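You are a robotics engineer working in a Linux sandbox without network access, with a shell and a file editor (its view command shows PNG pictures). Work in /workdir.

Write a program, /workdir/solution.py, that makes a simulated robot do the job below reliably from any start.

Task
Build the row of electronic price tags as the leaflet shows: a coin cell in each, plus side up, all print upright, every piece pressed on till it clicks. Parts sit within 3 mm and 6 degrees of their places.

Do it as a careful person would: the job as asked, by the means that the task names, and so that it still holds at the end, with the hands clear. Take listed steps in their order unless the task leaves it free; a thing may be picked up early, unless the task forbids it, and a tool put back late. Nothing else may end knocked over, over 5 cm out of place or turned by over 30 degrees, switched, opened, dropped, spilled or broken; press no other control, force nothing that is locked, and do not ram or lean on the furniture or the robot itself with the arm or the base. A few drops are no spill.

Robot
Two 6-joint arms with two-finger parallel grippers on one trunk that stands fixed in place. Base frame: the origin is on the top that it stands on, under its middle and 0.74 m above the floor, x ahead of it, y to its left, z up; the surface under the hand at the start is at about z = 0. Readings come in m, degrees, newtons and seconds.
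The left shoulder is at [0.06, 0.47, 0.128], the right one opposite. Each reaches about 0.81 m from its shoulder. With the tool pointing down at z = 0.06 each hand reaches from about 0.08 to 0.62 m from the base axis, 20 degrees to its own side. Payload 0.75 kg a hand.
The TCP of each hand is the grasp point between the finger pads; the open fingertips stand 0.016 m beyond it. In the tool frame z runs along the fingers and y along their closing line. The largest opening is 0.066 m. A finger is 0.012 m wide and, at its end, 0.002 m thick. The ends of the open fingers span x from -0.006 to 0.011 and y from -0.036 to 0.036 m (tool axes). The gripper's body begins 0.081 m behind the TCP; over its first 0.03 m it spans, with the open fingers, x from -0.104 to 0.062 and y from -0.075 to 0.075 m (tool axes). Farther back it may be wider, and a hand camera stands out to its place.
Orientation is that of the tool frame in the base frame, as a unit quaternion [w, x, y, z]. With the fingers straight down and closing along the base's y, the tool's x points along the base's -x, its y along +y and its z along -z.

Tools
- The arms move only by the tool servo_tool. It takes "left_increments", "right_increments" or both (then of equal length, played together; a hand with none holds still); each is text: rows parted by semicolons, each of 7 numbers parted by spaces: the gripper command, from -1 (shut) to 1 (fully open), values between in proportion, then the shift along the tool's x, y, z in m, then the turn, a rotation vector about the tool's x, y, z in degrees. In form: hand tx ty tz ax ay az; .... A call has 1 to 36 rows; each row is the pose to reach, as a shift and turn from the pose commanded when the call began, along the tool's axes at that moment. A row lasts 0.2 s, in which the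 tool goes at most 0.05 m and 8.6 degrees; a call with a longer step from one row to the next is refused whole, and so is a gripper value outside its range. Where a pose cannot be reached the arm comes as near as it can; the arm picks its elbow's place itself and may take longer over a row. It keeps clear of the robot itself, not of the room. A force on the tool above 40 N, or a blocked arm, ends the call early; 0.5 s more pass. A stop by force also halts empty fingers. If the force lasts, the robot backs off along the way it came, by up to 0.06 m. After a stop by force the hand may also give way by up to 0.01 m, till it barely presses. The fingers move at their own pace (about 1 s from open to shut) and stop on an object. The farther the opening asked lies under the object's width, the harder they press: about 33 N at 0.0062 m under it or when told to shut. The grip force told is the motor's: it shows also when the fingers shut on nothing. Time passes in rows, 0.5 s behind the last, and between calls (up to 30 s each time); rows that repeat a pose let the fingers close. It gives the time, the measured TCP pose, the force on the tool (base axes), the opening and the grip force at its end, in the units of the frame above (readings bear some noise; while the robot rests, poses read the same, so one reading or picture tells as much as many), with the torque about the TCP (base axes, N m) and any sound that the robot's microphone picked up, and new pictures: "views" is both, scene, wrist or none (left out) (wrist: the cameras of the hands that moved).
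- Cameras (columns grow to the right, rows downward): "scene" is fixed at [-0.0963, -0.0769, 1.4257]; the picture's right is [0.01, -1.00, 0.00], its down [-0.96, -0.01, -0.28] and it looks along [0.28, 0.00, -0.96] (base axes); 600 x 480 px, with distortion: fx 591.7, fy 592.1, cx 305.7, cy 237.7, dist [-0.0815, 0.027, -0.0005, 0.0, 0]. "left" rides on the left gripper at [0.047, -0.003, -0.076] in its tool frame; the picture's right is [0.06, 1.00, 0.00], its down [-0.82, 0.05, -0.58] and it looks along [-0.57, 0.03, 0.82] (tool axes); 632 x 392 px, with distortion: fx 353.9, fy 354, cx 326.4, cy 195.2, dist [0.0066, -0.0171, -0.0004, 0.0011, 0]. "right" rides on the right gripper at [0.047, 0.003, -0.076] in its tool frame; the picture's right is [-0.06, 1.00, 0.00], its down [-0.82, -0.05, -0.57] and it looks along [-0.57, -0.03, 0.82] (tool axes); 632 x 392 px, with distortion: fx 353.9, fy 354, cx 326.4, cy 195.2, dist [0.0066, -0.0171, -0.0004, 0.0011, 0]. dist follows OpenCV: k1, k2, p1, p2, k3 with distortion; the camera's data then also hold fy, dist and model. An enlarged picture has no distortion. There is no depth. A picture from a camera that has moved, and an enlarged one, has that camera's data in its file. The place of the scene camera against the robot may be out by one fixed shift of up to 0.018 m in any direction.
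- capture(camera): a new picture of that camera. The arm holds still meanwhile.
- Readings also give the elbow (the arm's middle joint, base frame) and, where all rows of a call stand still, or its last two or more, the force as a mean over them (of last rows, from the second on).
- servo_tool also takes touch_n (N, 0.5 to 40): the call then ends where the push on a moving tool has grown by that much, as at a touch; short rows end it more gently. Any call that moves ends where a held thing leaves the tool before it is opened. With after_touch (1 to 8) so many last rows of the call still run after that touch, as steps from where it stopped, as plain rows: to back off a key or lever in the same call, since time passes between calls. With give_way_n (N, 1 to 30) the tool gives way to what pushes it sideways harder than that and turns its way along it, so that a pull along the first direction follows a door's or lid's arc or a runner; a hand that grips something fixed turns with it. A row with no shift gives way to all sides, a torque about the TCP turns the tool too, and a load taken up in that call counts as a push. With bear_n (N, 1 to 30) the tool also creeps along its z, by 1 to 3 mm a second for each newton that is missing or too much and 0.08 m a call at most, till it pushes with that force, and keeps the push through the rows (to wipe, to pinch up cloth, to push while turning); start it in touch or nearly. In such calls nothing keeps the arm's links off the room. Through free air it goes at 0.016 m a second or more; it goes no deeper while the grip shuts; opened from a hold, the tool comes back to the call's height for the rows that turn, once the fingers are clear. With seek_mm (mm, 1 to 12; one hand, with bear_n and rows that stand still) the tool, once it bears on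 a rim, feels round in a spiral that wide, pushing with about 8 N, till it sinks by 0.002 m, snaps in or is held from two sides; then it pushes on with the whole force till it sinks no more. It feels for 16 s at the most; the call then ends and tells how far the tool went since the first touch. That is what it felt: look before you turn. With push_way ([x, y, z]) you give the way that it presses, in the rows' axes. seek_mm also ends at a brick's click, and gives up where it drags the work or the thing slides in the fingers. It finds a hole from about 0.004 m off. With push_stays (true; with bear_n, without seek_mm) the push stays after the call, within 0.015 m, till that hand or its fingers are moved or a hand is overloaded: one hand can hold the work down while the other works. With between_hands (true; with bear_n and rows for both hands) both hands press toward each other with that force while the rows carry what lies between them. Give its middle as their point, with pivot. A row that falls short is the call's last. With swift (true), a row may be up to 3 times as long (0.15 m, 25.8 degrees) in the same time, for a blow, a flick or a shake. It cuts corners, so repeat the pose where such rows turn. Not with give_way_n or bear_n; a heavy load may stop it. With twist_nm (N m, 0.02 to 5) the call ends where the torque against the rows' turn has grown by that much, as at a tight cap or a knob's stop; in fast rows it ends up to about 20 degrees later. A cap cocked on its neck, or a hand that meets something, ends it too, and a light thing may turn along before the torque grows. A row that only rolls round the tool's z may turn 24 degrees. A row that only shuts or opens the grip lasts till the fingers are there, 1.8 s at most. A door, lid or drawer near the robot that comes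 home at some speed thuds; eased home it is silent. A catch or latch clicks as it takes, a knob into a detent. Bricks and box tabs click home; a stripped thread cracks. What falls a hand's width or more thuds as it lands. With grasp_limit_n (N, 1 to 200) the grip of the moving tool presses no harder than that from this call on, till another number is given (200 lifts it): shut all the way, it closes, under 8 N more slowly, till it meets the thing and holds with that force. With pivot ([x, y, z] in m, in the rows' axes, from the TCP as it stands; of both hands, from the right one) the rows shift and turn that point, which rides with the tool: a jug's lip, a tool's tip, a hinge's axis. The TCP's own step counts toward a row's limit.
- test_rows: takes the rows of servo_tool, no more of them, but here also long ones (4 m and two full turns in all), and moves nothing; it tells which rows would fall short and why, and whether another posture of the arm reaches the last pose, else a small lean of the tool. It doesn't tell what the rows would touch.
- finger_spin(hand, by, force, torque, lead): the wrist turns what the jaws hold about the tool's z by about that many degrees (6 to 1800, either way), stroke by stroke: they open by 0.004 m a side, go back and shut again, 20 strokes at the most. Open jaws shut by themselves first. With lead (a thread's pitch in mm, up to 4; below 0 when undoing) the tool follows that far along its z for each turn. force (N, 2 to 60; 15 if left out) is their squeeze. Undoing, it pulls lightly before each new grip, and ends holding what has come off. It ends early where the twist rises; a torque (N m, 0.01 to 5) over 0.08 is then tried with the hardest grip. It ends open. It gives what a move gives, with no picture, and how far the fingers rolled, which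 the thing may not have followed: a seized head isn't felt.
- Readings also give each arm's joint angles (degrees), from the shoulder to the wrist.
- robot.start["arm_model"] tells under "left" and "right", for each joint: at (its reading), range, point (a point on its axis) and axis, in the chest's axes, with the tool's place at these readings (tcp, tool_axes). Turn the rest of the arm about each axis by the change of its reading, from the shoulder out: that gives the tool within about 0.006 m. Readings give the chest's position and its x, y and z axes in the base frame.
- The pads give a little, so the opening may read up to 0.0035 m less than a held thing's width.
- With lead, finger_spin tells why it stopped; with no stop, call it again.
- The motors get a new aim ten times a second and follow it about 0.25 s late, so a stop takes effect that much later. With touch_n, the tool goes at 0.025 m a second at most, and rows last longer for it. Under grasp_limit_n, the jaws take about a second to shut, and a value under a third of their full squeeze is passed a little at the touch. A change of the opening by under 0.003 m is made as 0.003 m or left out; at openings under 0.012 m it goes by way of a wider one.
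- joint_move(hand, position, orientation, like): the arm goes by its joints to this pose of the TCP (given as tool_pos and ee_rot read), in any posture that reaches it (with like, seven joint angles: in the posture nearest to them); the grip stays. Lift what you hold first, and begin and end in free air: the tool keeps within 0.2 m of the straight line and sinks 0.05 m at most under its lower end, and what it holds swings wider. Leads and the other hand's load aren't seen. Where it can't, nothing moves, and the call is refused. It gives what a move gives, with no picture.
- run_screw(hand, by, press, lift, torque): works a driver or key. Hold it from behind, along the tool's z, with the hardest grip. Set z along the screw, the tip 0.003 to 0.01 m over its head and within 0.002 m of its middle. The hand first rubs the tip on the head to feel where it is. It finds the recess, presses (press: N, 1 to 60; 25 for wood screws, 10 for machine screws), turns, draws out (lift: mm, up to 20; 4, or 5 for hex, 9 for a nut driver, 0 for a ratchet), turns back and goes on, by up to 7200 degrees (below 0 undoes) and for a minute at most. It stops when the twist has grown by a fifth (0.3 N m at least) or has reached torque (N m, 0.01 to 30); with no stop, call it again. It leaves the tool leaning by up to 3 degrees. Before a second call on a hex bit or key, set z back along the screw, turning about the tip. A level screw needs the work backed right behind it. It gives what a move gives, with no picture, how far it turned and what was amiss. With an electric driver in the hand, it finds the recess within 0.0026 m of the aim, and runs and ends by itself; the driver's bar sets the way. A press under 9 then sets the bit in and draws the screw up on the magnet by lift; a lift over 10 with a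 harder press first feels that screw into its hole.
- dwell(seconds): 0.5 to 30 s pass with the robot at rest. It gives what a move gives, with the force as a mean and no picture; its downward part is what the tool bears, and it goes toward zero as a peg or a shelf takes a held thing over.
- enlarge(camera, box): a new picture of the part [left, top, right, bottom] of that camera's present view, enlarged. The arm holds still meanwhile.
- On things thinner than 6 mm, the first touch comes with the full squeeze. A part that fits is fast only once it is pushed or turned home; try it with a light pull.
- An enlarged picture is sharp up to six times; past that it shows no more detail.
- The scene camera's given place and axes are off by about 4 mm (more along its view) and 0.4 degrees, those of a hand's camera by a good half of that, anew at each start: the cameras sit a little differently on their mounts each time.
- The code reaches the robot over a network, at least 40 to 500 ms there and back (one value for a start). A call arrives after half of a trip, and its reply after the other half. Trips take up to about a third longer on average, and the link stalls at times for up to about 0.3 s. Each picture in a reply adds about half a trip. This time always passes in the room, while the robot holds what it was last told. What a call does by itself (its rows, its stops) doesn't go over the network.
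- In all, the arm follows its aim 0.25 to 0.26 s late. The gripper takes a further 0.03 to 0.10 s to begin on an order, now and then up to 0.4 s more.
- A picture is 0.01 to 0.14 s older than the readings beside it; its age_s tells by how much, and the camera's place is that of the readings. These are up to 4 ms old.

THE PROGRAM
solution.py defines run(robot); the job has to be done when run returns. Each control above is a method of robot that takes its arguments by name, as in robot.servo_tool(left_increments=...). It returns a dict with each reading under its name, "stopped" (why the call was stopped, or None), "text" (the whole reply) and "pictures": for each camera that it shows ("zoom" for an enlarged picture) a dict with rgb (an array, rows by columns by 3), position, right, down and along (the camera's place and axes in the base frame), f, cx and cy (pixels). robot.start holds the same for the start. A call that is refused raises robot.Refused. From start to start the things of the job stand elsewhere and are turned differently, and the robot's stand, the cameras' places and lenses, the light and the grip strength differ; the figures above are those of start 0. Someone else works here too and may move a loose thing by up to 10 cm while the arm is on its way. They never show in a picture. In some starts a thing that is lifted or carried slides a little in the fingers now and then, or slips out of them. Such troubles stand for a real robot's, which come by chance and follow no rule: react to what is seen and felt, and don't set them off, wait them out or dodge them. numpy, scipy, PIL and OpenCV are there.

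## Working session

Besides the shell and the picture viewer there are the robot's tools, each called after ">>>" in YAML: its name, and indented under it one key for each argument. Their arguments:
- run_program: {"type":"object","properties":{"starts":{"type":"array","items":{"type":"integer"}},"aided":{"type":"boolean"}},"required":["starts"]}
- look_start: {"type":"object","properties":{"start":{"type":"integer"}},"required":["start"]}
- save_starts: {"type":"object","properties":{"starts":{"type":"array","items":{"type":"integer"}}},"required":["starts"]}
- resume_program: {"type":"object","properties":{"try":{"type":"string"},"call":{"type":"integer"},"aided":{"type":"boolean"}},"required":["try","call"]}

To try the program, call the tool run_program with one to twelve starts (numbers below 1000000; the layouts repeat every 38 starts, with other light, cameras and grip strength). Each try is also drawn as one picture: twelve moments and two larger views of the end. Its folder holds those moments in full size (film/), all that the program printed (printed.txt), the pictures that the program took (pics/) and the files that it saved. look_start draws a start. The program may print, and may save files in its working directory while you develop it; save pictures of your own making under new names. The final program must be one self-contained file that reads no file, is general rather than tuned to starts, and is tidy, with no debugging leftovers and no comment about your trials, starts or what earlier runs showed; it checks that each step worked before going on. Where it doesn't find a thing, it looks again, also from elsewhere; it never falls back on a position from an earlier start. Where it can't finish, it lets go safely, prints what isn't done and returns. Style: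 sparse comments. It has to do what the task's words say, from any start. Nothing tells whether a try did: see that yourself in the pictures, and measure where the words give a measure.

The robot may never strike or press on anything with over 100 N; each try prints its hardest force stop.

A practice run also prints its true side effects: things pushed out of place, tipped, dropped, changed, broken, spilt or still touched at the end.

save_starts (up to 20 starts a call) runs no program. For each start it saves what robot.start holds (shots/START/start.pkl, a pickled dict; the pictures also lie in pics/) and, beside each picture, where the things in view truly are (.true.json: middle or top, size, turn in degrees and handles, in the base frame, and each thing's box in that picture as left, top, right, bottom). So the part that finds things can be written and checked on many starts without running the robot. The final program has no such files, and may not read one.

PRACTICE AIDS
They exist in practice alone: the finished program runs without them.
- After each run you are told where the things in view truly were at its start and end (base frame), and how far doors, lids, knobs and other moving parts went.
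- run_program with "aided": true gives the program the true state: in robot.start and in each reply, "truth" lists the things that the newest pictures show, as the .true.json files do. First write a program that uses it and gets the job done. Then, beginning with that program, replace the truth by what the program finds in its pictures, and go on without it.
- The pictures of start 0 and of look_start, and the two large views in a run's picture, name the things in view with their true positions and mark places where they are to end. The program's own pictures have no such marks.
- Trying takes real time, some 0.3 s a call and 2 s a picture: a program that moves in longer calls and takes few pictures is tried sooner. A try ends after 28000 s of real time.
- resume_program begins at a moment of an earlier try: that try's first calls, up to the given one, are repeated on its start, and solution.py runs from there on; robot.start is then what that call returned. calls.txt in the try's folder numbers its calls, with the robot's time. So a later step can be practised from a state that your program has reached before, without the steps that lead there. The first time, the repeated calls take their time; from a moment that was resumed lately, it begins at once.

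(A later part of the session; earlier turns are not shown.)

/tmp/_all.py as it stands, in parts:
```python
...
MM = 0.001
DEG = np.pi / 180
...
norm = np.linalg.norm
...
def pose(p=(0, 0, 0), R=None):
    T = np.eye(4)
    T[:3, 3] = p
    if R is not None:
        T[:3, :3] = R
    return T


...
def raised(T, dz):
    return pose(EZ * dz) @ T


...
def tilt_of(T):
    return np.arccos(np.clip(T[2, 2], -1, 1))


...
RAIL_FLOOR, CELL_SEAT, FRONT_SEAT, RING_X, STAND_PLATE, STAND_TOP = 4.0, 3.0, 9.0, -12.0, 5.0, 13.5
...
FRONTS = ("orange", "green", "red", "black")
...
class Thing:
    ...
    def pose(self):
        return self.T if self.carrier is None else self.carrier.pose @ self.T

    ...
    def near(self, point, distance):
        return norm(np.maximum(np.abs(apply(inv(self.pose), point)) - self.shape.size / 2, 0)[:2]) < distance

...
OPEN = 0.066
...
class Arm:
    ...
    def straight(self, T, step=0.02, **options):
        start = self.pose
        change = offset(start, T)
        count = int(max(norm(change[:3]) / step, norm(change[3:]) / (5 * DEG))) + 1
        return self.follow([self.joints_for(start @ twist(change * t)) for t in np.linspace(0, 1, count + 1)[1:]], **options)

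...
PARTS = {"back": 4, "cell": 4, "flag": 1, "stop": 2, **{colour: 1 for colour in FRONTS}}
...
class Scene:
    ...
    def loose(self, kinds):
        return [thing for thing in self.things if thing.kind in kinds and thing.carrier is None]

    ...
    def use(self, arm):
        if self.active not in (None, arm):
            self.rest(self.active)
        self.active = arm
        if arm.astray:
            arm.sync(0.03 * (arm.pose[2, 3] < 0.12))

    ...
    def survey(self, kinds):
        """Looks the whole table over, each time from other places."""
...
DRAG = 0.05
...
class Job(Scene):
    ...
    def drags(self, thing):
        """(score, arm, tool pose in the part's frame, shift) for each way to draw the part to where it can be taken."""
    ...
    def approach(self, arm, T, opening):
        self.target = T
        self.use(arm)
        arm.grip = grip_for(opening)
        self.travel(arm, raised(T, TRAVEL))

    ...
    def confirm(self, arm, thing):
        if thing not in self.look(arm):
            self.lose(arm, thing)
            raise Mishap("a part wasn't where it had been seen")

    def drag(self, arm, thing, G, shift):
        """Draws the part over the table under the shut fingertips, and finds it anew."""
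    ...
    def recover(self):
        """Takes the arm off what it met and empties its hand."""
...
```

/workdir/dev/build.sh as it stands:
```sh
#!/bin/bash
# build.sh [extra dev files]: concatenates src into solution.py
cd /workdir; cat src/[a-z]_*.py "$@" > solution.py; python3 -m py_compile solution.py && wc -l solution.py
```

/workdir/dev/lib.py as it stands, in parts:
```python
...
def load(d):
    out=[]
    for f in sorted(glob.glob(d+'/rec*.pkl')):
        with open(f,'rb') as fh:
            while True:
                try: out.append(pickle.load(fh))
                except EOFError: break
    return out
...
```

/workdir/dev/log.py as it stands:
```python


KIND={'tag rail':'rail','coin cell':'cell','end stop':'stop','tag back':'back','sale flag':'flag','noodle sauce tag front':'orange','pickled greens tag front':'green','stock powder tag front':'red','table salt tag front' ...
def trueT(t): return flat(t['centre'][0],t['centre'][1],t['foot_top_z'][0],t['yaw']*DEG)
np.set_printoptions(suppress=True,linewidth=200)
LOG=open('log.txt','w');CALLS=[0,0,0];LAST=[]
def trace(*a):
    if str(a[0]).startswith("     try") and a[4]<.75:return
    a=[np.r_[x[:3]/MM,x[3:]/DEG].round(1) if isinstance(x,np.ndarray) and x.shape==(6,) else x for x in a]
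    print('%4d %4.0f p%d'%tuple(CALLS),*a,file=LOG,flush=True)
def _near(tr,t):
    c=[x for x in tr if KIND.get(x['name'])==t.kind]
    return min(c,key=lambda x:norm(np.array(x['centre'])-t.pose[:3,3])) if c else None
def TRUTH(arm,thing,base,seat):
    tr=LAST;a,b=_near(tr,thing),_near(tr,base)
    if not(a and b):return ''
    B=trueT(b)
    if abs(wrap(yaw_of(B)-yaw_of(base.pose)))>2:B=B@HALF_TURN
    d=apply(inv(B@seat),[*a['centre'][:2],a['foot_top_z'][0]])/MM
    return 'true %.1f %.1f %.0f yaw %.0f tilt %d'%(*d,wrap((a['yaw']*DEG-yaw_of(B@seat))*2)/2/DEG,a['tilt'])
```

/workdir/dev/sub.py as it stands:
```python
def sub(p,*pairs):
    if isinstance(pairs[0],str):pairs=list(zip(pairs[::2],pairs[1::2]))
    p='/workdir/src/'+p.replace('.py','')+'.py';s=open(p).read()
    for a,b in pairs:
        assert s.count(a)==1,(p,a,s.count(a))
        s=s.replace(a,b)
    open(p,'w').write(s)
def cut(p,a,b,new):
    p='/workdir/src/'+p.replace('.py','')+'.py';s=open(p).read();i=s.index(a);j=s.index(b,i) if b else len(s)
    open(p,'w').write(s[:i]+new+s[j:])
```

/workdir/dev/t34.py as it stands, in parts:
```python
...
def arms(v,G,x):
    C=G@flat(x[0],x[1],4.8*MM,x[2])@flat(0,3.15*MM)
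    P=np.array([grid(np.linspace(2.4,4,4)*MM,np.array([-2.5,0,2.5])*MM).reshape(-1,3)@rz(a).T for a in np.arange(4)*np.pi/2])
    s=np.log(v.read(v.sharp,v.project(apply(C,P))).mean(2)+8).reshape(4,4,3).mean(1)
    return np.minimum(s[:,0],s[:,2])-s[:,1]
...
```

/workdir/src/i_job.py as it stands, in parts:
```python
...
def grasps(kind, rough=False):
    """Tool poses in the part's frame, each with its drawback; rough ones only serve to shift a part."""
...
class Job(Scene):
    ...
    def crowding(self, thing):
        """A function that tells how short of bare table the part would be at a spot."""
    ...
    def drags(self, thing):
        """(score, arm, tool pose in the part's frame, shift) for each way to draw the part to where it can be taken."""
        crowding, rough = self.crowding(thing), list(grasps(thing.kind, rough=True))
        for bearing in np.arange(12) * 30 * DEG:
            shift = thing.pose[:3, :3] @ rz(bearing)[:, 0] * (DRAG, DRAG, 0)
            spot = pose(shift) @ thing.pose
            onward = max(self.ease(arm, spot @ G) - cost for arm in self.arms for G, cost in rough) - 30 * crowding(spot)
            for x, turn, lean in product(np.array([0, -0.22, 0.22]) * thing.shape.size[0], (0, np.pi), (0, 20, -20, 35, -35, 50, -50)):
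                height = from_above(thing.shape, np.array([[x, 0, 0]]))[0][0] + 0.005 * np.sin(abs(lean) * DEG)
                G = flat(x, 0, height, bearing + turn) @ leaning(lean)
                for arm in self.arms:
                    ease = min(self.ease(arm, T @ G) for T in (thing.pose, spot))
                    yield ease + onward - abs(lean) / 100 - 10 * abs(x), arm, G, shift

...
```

```bash
cd /workdir/dev; cat > _e.py <<'EOF'
from sub import sub
sub('i_job', '''        self.approach(arm, thing.pose @ G, OPEN)
        self.confirm(arm, thing)
        self.target = thing.pose @ G
        arm.straight(raised(self.target, 0.02), step=0.005, grip=-1.0)
        arm.touching = True
        arm.straight(raised(self.target, -0.004), step=0.004)
        arm.straight(raised(pose(shift) @ self.target, -0.004), step=0.004)
''','''        self.approach(arm, thing.pose @ G, OPEN)
        arm.straight(raised(self.target, 0.025))
        self.confirm(arm, thing)
        self.target = thing.pose @ G
        arm.straight(raised(self.target, 0.015), step=0.005, grip=-1.0)
        arm.touching = True
        depth = 0.004 * min(1 + sum(thing.near(lost.pose[:3, 3], DRAG) for lost in self.lost), 3)
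        arm.straight(raised(self.target, -depth), step=0.004)
        arm.straight(raised(pose(shift) @ self.target, -depth), step=0.004)
''')
EOF
python3 _e.py; cat > fault5.py <<'EOF'


STEPS=([("flag", 0, RAIL_FLOOR)],)
def _ins(s,arm,place,seat):
    trace('GOT IT');s.todo=[]
Job.insert=_ins
EOF
cd ..; dev/build.sh dev/log.py dev/rec.py dev/fault5.py
```

```text
2007 solution.py
```

>>> run_program:
  starts: [145,183,221]
  aided: true

```text
start 145: the program ran to its end; ended at 213 s after 66 calls; force stops 0; side effects: none; picture: runs/040_start145/film.png
truly, at the start (base frame, m): tag rail middle [0.348, -0.083, 0.007], turned 92.0 degrees; coin cell middle [0.273, 0.027, 0.016], turned -90.0 degrees; coin cell middle [0.273, -0.023, 0.016], turned -90.0 degrees; coin cell middle [0.273, -0.073, 0.016], turned -90.0 degrees; coin cell middle [0.273, -0.123, 0.016], turned -90.0 degrees; end stop middle [0.216, -0.038, 0.008], turned 103.0 degrees; tag back middle [0.298, 0.466, 0.006], turned -52.0 degrees; noodle sauce tag front middle [0.183, -0.109, 0.005], turned 30.0 degrees; tag back middle [0.119, 0.146, 0.006], turned 6.0 degrees; pickled greens tag front middle [0.234, -0.217, 0.005], turned 170.0 degrees; sale flag middle [0.539, -0.074, 0.008], turned -165.0 degrees; tag back middle [0.4, 0.277, 0.006], turned 4.0 degrees; stock powder tag front middle [0.24, -0.362, 0.005], turned 72.0 degrees; tag back middle [0.295, 0.363, 0.006], turned -59.0 degrees; table salt tag front middle [0.389, -0.419, 0.005], turned -141.0 degrees; end stop middle [0.167, -0.372, 0.008], turned 135.0 degrees
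truly, at the end (base frame, m): tag rail middle [0.348, -0.083, 0.007], turned 92.0 degrees; coin cell middle [0.273, 0.027, 0.016], turned -90.0 degrees; coin cell middle [0.273, -0.023, 0.016], turned -90.0 degrees; coin cell middle [0.273, -0.073, 0.016], turned -90.0 degrees; coin cell middle [0.273, -0.123, 0.016], turned -90.0 degrees; end stop middle [0.216, -0.038, 0.008], turned 103.0 degrees; tag back middle [0.298, 0.466, 0.006], turned -52.0 degrees; noodle sauce tag front middle [0.183, -0.109, 0.005], turned 30.0 degrees; tag back middle [0.119, 0.146, 0.006], turned 6.0 degrees; pickled greens tag front middle [0.234, -0.217, 0.005], turned 170.0 degrees; sale flag middle [0.344, -0.359, 0.008], turned 119.0 degrees; tag back middle [0.4, 0.277, 0.006], turned 4.0 degrees; stock powder tag front middle [0.24, -0.362, 0.005], turned 72.0 degrees; tag back middle [0.295, 0.363, 0.006], turned -59.0 degrees; table salt tag front middle [0.389, -0.419, 0.005], turned -141.0 degrees; end stop middle [0.167, -0.372, 0.008], turned 135.0 degrees

start 183: the program ran to its end; ended at 276 s after 99 calls; force stops 0; side effects: none; picture: runs/040_start183/film.png
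truly, at the start (base frame, m): tag rail middle [0.348, -0.083, 0.007], turned 92.0 degrees; coin cell middle [0.273, 0.027, 0.016], turned -90.0 degrees; coin cell middle [0.273, -0.023, 0.016], turned -90.0 degrees; coin cell middle [0.273, -0.073, 0.016], turned -90.0 degrees; coin cell middle [0.273, -0.123, 0.016], turned -90.0 degrees; end stop middle [0.216, -0.038, 0.008], turned 103.0 degrees; tag back middle [0.298, 0.466, 0.006], turned -52.0 degrees; noodle sauce tag front middle [0.183, -0.109, 0.005], turned 30.0 degrees; tag back middle [0.119, 0.146, 0.006], turned 6.0 degrees; pickled greens tag front middle [0.234, -0.217, 0.005], turned 170.0 degrees; sale flag middle [0.539, -0.074, 0.008], turned -165.0 degrees; tag back middle [0.4, 0.277, 0.006], turned 4.0 degrees; stock powder tag front middle [0.24, -0.362, 0.005], turned 72.0 degrees; tag back middle [0.295, 0.363, 0.006], turned -59.0 degrees; table salt tag front middle [0.389, -0.419, 0.005], turned -141.0 degrees; end stop middle [0.167, -0.372, 0.008], turned 135.0 degrees
truly, at the end (base frame, m): tag rail middle [0.348, -0.083, 0.007], turned 92.0 degrees; coin cell middle [0.273, 0.027, 0.016], turned -90.0 degrees; coin cell middle [0.273, -0.023, 0.016], turned -90.0 degrees; coin cell middle [0.273, -0.073, 0.016], turned -90.0 degrees; coin cell middle [0.273, -0.123, 0.016], turned -90.0 degrees; end stop middle [0.216, -0.038, 0.008], turned 103.0 degrees; tag back middle [0.298, 0.466, 0.006], turned -52.0 degrees; noodle sauce tag front middle [0.183, -0.109, 0.005], turned 30.0 degrees; tag back middle [0.119, 0.146, 0.006], turned 6.0 degrees; pickled greens tag front middle [0.234, -0.217, 0.005], turned 170.0 degrees; sale flag middle [0.344, -0.361, 0.008], turned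 120.0 degrees; tag back middle [0.4, 0.277, 0.006], turned 4.0 degrees; stock powder tag front middle [0.24, -0.362, 0.005], turned 72.0 degrees; tag back middle [0.295, 0.363, 0.006], turned -59.0 degrees; table salt tag front middle [0.389, -0.419, 0.005], turned -141.0 degrees; end stop middle [0.167, -0.372, 0.008], turned 135.0 degrees

start 221: the program ran to its end; ended at 215 s after 66 calls; force stops 0; side effects: none; picture: runs/040_start221/film.png
truly, at the start (base frame, m): tag rail middle [0.348, -0.083, 0.007], turned 92.0 degrees; coin cell middle [0.273, 0.027, 0.016], turned -90.0 degrees; coin cell middle [0.273, -0.023, 0.016], turned -90.0 degrees; coin cell middle [0.273, -0.073, 0.016], turned -90.0 degrees; coin cell middle [0.273, -0.123, 0.016], turned -90.0 degrees; end stop middle [0.216, -0.038, 0.008], turned 103.0 degrees; tag back middle [0.298, 0.466, 0.006], turned -52.0 degrees; noodle sauce tag front middle [0.183, -0.109, 0.005], turned 30.0 degrees; tag back middle [0.119, 0.146, 0.006], turned 6.0 degrees; pickled greens tag front middle [0.234, -0.216, 0.005], turned 170.0 degrees; sale flag middle [0.539, -0.074, 0.008], turned -165.0 degrees; tag back middle [0.4, 0.277, 0.006], turned 4.0 degrees; stock powder tag front middle [0.241, -0.361, 0.005], turned 72.0 degrees; tag back middle [0.295, 0.363, 0.006], turned -59.0 degrees; table salt tag front middle [0.39, -0.418, 0.005], turned -141.0 degrees; end stop middle [0.167, -0.372, 0.008], turned 135.0 degrees
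truly, at the end (base frame, m): tag rail middle [0.348, -0.083, 0.007], turned 92.0 degrees; coin cell middle [0.273, 0.027, 0.016], turned -90.0 degrees; coin cell middle [0.273, -0.023, 0.016], turned -90.0 degrees; coin cell middle [0.273, -0.073, 0.016], turned -90.0 degrees; coin cell middle [0.273, -0.123, 0.016], turned -90.0 degrees; end stop middle [0.216, -0.038, 0.008], turned 103.0 degrees; tag back middle [0.298, 0.466, 0.006], turned -52.0 degrees; noodle sauce tag front middle [0.183, -0.109, 0.005], turned 30.0 degrees; tag back middle [0.119, 0.146, 0.006], turned 6.0 degrees; pickled greens tag front middle [0.234, -0.216, 0.005], turned 170.0 degrees; sale flag middle [0.344, -0.36, 0.008], turned 120.0 degrees; tag back middle [0.4, 0.277, 0.006], turned 4.0 degrees; stock powder tag front middle [0.241, -0.361, 0.005], turned 72.0 degrees; tag back middle [0.295, 0.363, 0.006], turned -59.0 degrees; table salt tag front middle [0.354, -0.473, 0.005], turned -141.0 degrees; end stop middle [0.167, -0.372, 0.008], turned 135.0 degrees
```

```bash
cd /workdir; for f in runs/040_*/log.txt; do echo $f; grep -E "PLAN|DRAG|MISHAP|GOT|!!" $f | awk '{$2="";$3="";print}' | sed 's/  */ /g' | cut -c1-80; done
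```

```text
runs/040_start145/log.txt
34 PLAN flag [ 0.535 -0.075 0.001] 0.0 right -6.3
34 DRAG -1.75 right 35 [-0.048 0.013 -0. ]
42 PLAN flag [ 0.497 -0.064 0.001] 0.0 right -1.9
56 GOT IT
runs/040_start183/log.txt
34 PLAN flag [ 0.537 -0.074 0.001] 0.0 right -4.89
34 DRAG -1.44 right 35 [-0.048 0.013 -0. ]
42 PLAN flag [ 0.495 -0.063 0.001] 0.0 right -2.11
76 PLAN flag [ 0.341 -0.358 0. ] 0.0 right -0.01
90 GOT IT
runs/040_start221/log.txt
34 PLAN flag [ 0.537 -0.075 0.001] 0.0 right -6.41
34 DRAG -1.61 right 35 [-0.048 0.013 -0. ]
42 PLAN flag [ 0.494 -0.067 0.001] 0.0 right -1.83
56 GOT IT
```

```bash
cd /workdir; cat > dev/fault6.py <<'EOF'


def _build(s):
    s.use(s.arms[1]);s.use(s.arms[0]);s.survey([k for k in PARTS if k!='cell'])
    class Fake:
        kind='none';face_down=False
    for thing in s.loose(['flag','stop'])+s.loose(FRONTS)[:2]+s.loose(['back'])[:2]:
        if thing not in s.things:continue
        f=Fake();f.pose=thing.pose.copy();s.lost=[f,f]
        d=max((d for d in s.drags(thing) if abs(180-tilt_of(d[2])/DEG)>30),key=first)
        if d[0]<-4:continue
        t0=_near(LAST,thing)
        try:s.drag(d[1],thing,*d[2:])
        except Mishap as m:trace('MISHAP',m);s.recover()
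        t1=_near(LAST,thing)
        if t0 and t1:trace('DRAGGED',thing.kind,round(180-tilt_of(d[2])/DEG),round(norm(np.subtract(t0['centre'],t1['centre']))/MM),'tilt',t1['tilt'])
Job.build=_build
EOF
dev/build.sh dev/log.py dev/rec.py dev/fault6.py
```

```text
2018 solution.py
```

>>> run_program:
  starts: [145,146]
  aided: true

```text
start 145: the program ran to its end; ended at 340 s after 113 calls; force stops 1, the hardest at 46 N; side effects: none; picture: runs/041_start145/film.png
truly, at the start (base frame, m): tag rail middle [0.348, -0.083, 0.007], turned 92.0 degrees; coin cell middle [0.273, 0.027, 0.016], turned -90.0 degrees; coin cell middle [0.273, -0.023, 0.016], turned -90.0 degrees; coin cell middle [0.273, -0.073, 0.016], turned -90.0 degrees; coin cell middle [0.273, -0.123, 0.016], turned -90.0 degrees; end stop middle [0.216, -0.038, 0.008], turned 103.0 degrees; tag back middle [0.298, 0.466, 0.006], turned -52.0 degrees; noodle sauce tag front middle [0.183, -0.109, 0.005], turned 30.0 degrees; tag back middle [0.119, 0.146, 0.006], turned 6.0 degrees; pickled greens tag front middle [0.234, -0.217, 0.005], turned 170.0 degrees; sale flag middle [0.539, -0.074, 0.008], turned -165.0 degrees; tag back middle [0.4, 0.277, 0.006], turned 4.0 degrees; stock powder tag front middle [0.24, -0.362, 0.005], turned 72.0 degrees; tag back middle [0.295, 0.363, 0.006], turned -59.0 degrees; table salt tag front middle [0.389, -0.419, 0.005], turned -141.0 degrees; end stop middle [0.167, -0.372, 0.008], turned 135.0 degrees
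truly, at the end (base frame, m): tag rail middle [0.348, -0.083, 0.007], turned 92.0 degrees; coin cell middle [0.273, 0.027, 0.016], turned -90.0 degrees; coin cell middle [0.273, -0.023, 0.016], turned -90.0 degrees; coin cell middle [0.273, -0.073, 0.016], turned -90.0 degrees; coin cell middle [0.273, -0.123, 0.016], turned -90.0 degrees; end stop middle [0.198, 0.001, 0.008], turned 101.0 degrees; tag back middle [0.298, 0.466, 0.006], turned -52.0 degrees; noodle sauce tag front middle [0.204, -0.153, 0.005], turned 30.0 degrees; tag back middle [0.119, 0.146, 0.006], turned 6.0 degrees; pickled greens tag front middle [0.234, -0.217, 0.005], turned 170.0 degrees; sale flag middle [0.502, -0.067, 0.008], turned -166.0 degrees; tag back middle [0.4, 0.317, 0.006], turned 4.0 degrees; stock powder tag front middle [0.24, -0.362, 0.005], turned 72.0 degrees; tag back middle [0.266, 0.34, 0.006], turned -57.0 degrees; table salt tag front middle [0.43, -0.446, 0.005], turned -139.0 degrees; end stop middle [0.196, -0.345, 0.008], turned 135.0 degrees

start 146: the program ran to its end; ended at 362 s after 117 calls; force stops 1, the hardest at 46 N; side effects: none; picture: runs/041_start146/film.png
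truly, at the start (base frame, m): tag rail middle [0.322, 0.085, 0.007], turned -91.0 degrees; coin cell middle [0.208, 0.07, 0.016], turned -91.0 degrees; coin cell middle [0.207, 0.02, 0.016], turned -91.0 degrees; coin cell middle [0.206, -0.03, 0.016], turned -91.0 degrees; coin cell middle [0.205, -0.08, 0.016], turned -91.0 degrees; end stop middle [0.407, 0.135, 0.01], turned 58.0 degrees; tag back middle [0.101, 0.047, 0.006], turned -62.0 degrees; noodle sauce tag front middle [0.432, -0.198, 0.005], turned 57.0 degrees; tag back middle [0.414, 0.414, 0.006], turned 75.0 degrees; pickled greens tag front middle [0.116, -0.306, 0.005], turned -45.0 degrees; sale flag middle [0.446, -0.071, 0.008], turned 120.0 degrees; tag back middle [0.318, 0.474, 0.006], turned 107.0 degrees; stock powder tag front middle [0.314, -0.299, 0.005], turned -71.0 degrees; tag back middle [0.398, 0.298, 0.006], turned -92.0 degrees; table salt tag front middle [0.327, -0.404, 0.005], turned -51.0 degrees; end stop middle [0.128, -0.089, 0.008], turned 6.0 degrees
truly, at the end (base frame, m): tag rail middle [0.321, 0.085, 0.007], turned -91.0 degrees; coin cell middle [0.208, 0.07, 0.016], turned -91.0 degrees; coin cell middle [0.207, 0.02, 0.016], turned -91.0 degrees; coin cell middle [0.206, -0.03, 0.016], turned -91.0 degrees; coin cell middle [0.205, -0.08, 0.016], turned -91.0 degrees; end stop middle [0.411, 0.147, 0.008], turned 102.0 degrees; tag back middle [0.101, 0.047, 0.006], turned -62.0 degrees; noodle sauce tag front middle [0.423, -0.161, 0.005], turned 64.0 degrees; tag back middle [0.379, 0.427, 0.006], turned 75.0 degrees; pickled greens tag front middle [0.093, -0.278, 0.005], turned -45.0 degrees; sale flag middle [0.424, -0.033, 0.008], turned 120.0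 degrees; tag back middle [0.318, 0.474, 0.006], turned 107.0 degrees; stock powder tag front middle [0.314, -0.299, 0.005], turned -71.0 degrees; tag back middle [0.365, 0.318, 0.006], turned -90.0 degrees; table salt tag front middle [0.327, -0.404, 0.005], turned -51.0 degrees; end stop middle [0.087, -0.088, 0.008], turned 5.0 degrees
```

```bash
cd /workdir; for f in runs/041_*/log.txt; do echo $f; grep -E "DRAGGED|MISHAP|!!" $f | awk '{$2="";$3="";print}' | sed 's/  */ /g' | cut -c1-100; done
```

```text
runs/041_start145/log.txt
43 DRAGGED stop 35 43 tilt 0
51 DRAGGED flag 35 38 tilt 0
57 !! servo_tool stopped in row 8 (right hand): the force on the tool passed its limit at 46 N (the 
63 DRAGGED stop 35 40 tilt 0
76 DRAGGED orange 35 49 tilt 0
92 DRAGGED black 35 49 tilt 0
101 DRAGGED back 35 40 tilt 0
111 DRAGGED back 35 37 tilt 0
runs/041_start146/log.txt
47 DRAGGED stop 35 13 tilt 90
55 DRAGGED flag 35 44 tilt 0
65 DRAGGED stop 35 41 tilt 0
81 DRAGGED orange 35 38 tilt 0
86 !! servo_tool stopped in row 9 (right hand): the force on the tool passed its limit at 46 N (the 
96 DRAGGED green 35 36 tilt 0
106 DRAGGED back 35 37 tilt 0
115 DRAGGED back 35 39 tilt 0
```

```bash
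cd /workdir; python3 - <<'EOF'
import pickle,glob,numpy as np,re
for d in ['039_start145','040_start145','040_start183','040_start221','041_start145']:
    calls=[int(l.split()[0]) for l in open(f'runs/{d}/log.txt') if ' DRAG ' in l] or [43]
    R=[None]
    for f in sorted(glob.glob(f'runs/{d}/rec*.pkl')):
        F=open(f,'rb')
        while True:
            try:name,k,r=pickle.load(F)
            except EOFError:break
            if name not in('state','start'):R.append((name,r.get('right_tool_pos'),r.get('right_finger_gap'),[x['centre'] for x in r.get('truth',[]) if x['name']=='sale flag'],r.get('right_ee_rot')))
    for c in calls:
        i=next((i for i in range(c+1,min(c+8,len(R)-3)) if R[i][2] is not None and R[i][2]<.002 and R[i-1][0]=='capture'),None)
        if i is None:continue
        a,b,e=R[i],R[i+1],R[i+2]
        w,x,y,z=b[4];zx=np.array([2*(x*z+w*y),2*(y*z-w*x),1-2*(x*x+y*y)])
        tip=np.array(b[1])+.016*zx
        print(d,i,'z hover %.1f touch %.1f end %.1f'%(a[1][2]*1e3,b[1][2]*1e3,e[1][2]*1e3),'tip-flag',((tip-b[3][0])*1e3).round(),'moved',round(np.linalg.norm(np.subtract(b[3][0],e[3][0]))*1e3))
EOF
```

```text
039_start145 439 z hover 43.9 touch 30.2 end 25.4 tip-flag [-6.  1.  9.] moved 8
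039_start145 453 z hover 51.0 touch 32.3 end 28.3 tip-flag [-11.   2.   9.] moved 3
039_start145 470 z hover 47.7 touch 29.3 end 23.4 tip-flag [-11.  -1.   9.] moved 3
039_start145 490 z hover 46.3 touch 29.6 end 23.5 tip-flag [-9. -2.  9.] moved 9
039_start145 498 z hover 52.4 touch 33.7 end 28.0 tip-flag [-6. -2. 13.] moved 12
039_start145 508 z hover 53.0 touch 32.9 end 28.7 tip-flag [-10.   1.  10.] moved 5
039_start145 519 z hover 51.2 touch 33.9 end 28.0 tip-flag [-4. -3. 13.] moved 13
040_start145 38 z hover 46.8 touch 33.9 end 34.0 tip-flag [-1. -0. 13.] moved 42
040_start183 38 z hover 43.3 touch 33.9 end 33.9 tip-flag [-2. -3. 13.] moved 43
040_start221 38 z hover 46.8 touch 33.8 end 33.7 tip-flag [-1.  0. 13.] moved 43
041_start145 47 z hover 47.0 touch 33.7 end 33.7 tip-flag [-0. -1. 13.] moved 39
```

```bash
cd /workdir/dev; cat > _e.py <<'EOF'
from sub import sub
sub('i_job', '''        depth = 0.004 * min(1 + sum(thing.near(lost.pose[:3, 3], DRAG) for lost in self.lost), 3)
        arm.straight(raised(self.target, -depth), step=0.004)
        arm.straight(raised(pose(shift) @ self.target, -depth), step=0.004)
''','''        arm.straight(raised(self.target, -0.004), step=0.004)
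        arm.straight(raised(pose(shift) @ self.target, -0.004), step=0.004)
''',
'''        crowding, rough = self.crowding(thing), list(grasps(thing.kind, rough=True))
''','''        crowding, rough = self.crowding(thing), list(grasps(thing.kind, rough=True))
        contacts = (0, -0.016, 0.016) if thing.shape.size[0] > 0.05 else (0,)
''',
"product(np.array([0, -0.22, 0.22]) * thing.shape.size[0], (0, np.pi),", "product(contacts, (0, np.pi),")
EOF
python3 _e.py; cd ..; diff /tmp/src_v28/i_job.py src/i_job.py; python3 dev/final.py && python3 -m py_compile solution.py && cp solution.py /tmp/final_v3.py; rm -rf /tmp/src_v29; cp -r src /tmp/src_v29; grep -n "print(" solution.py; python3 -c "print([ (s,s%38) for s in range(1012,1024)])"
```

```text
143a144
>         contacts = (0, -0.016, 0.016) if thing.shape.size[0] > 0.05 else (0,)
148c149
<             for x, turn, lean in product(np.array([0, -0.22, 0.22]) * thing.shape.size[0], (0, np.pi), (0, 20, -20, 35, -35, 50, -50)):
---
>             for x, turn, lean in product(contacts, (0, np.pi), (0, 20, -20, 35, -35, 50, -50)):
224a226
>         arm.straight(raised(self.target, 0.025))
227c229
<         arm.straight(raised(self.target, 0.02), step=0.005, grip=-1.0)
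---
>         arm.straight(raised(self.target, 0.015), step=0.005, grip=-1.0)
unused local discs score
/workdir/solution.py 1913 lines; longest 135
1890:                print("Setback:", mishap)
1904:                print("Couldn't withdraw:", mishap)
1912:        print(f"Stopped: {reason}. Not fitted:", ", ".join(kind for step in job.todo for kind, _, _ in step))
[(1012, 24), (1013, 25), (1014, 26), (1015, 27), (1016, 28), (1017, 29), (1018, 30), (1019, 31), (1020, 32), (1021, 33), (1022, 34), (1023, 35)]
```

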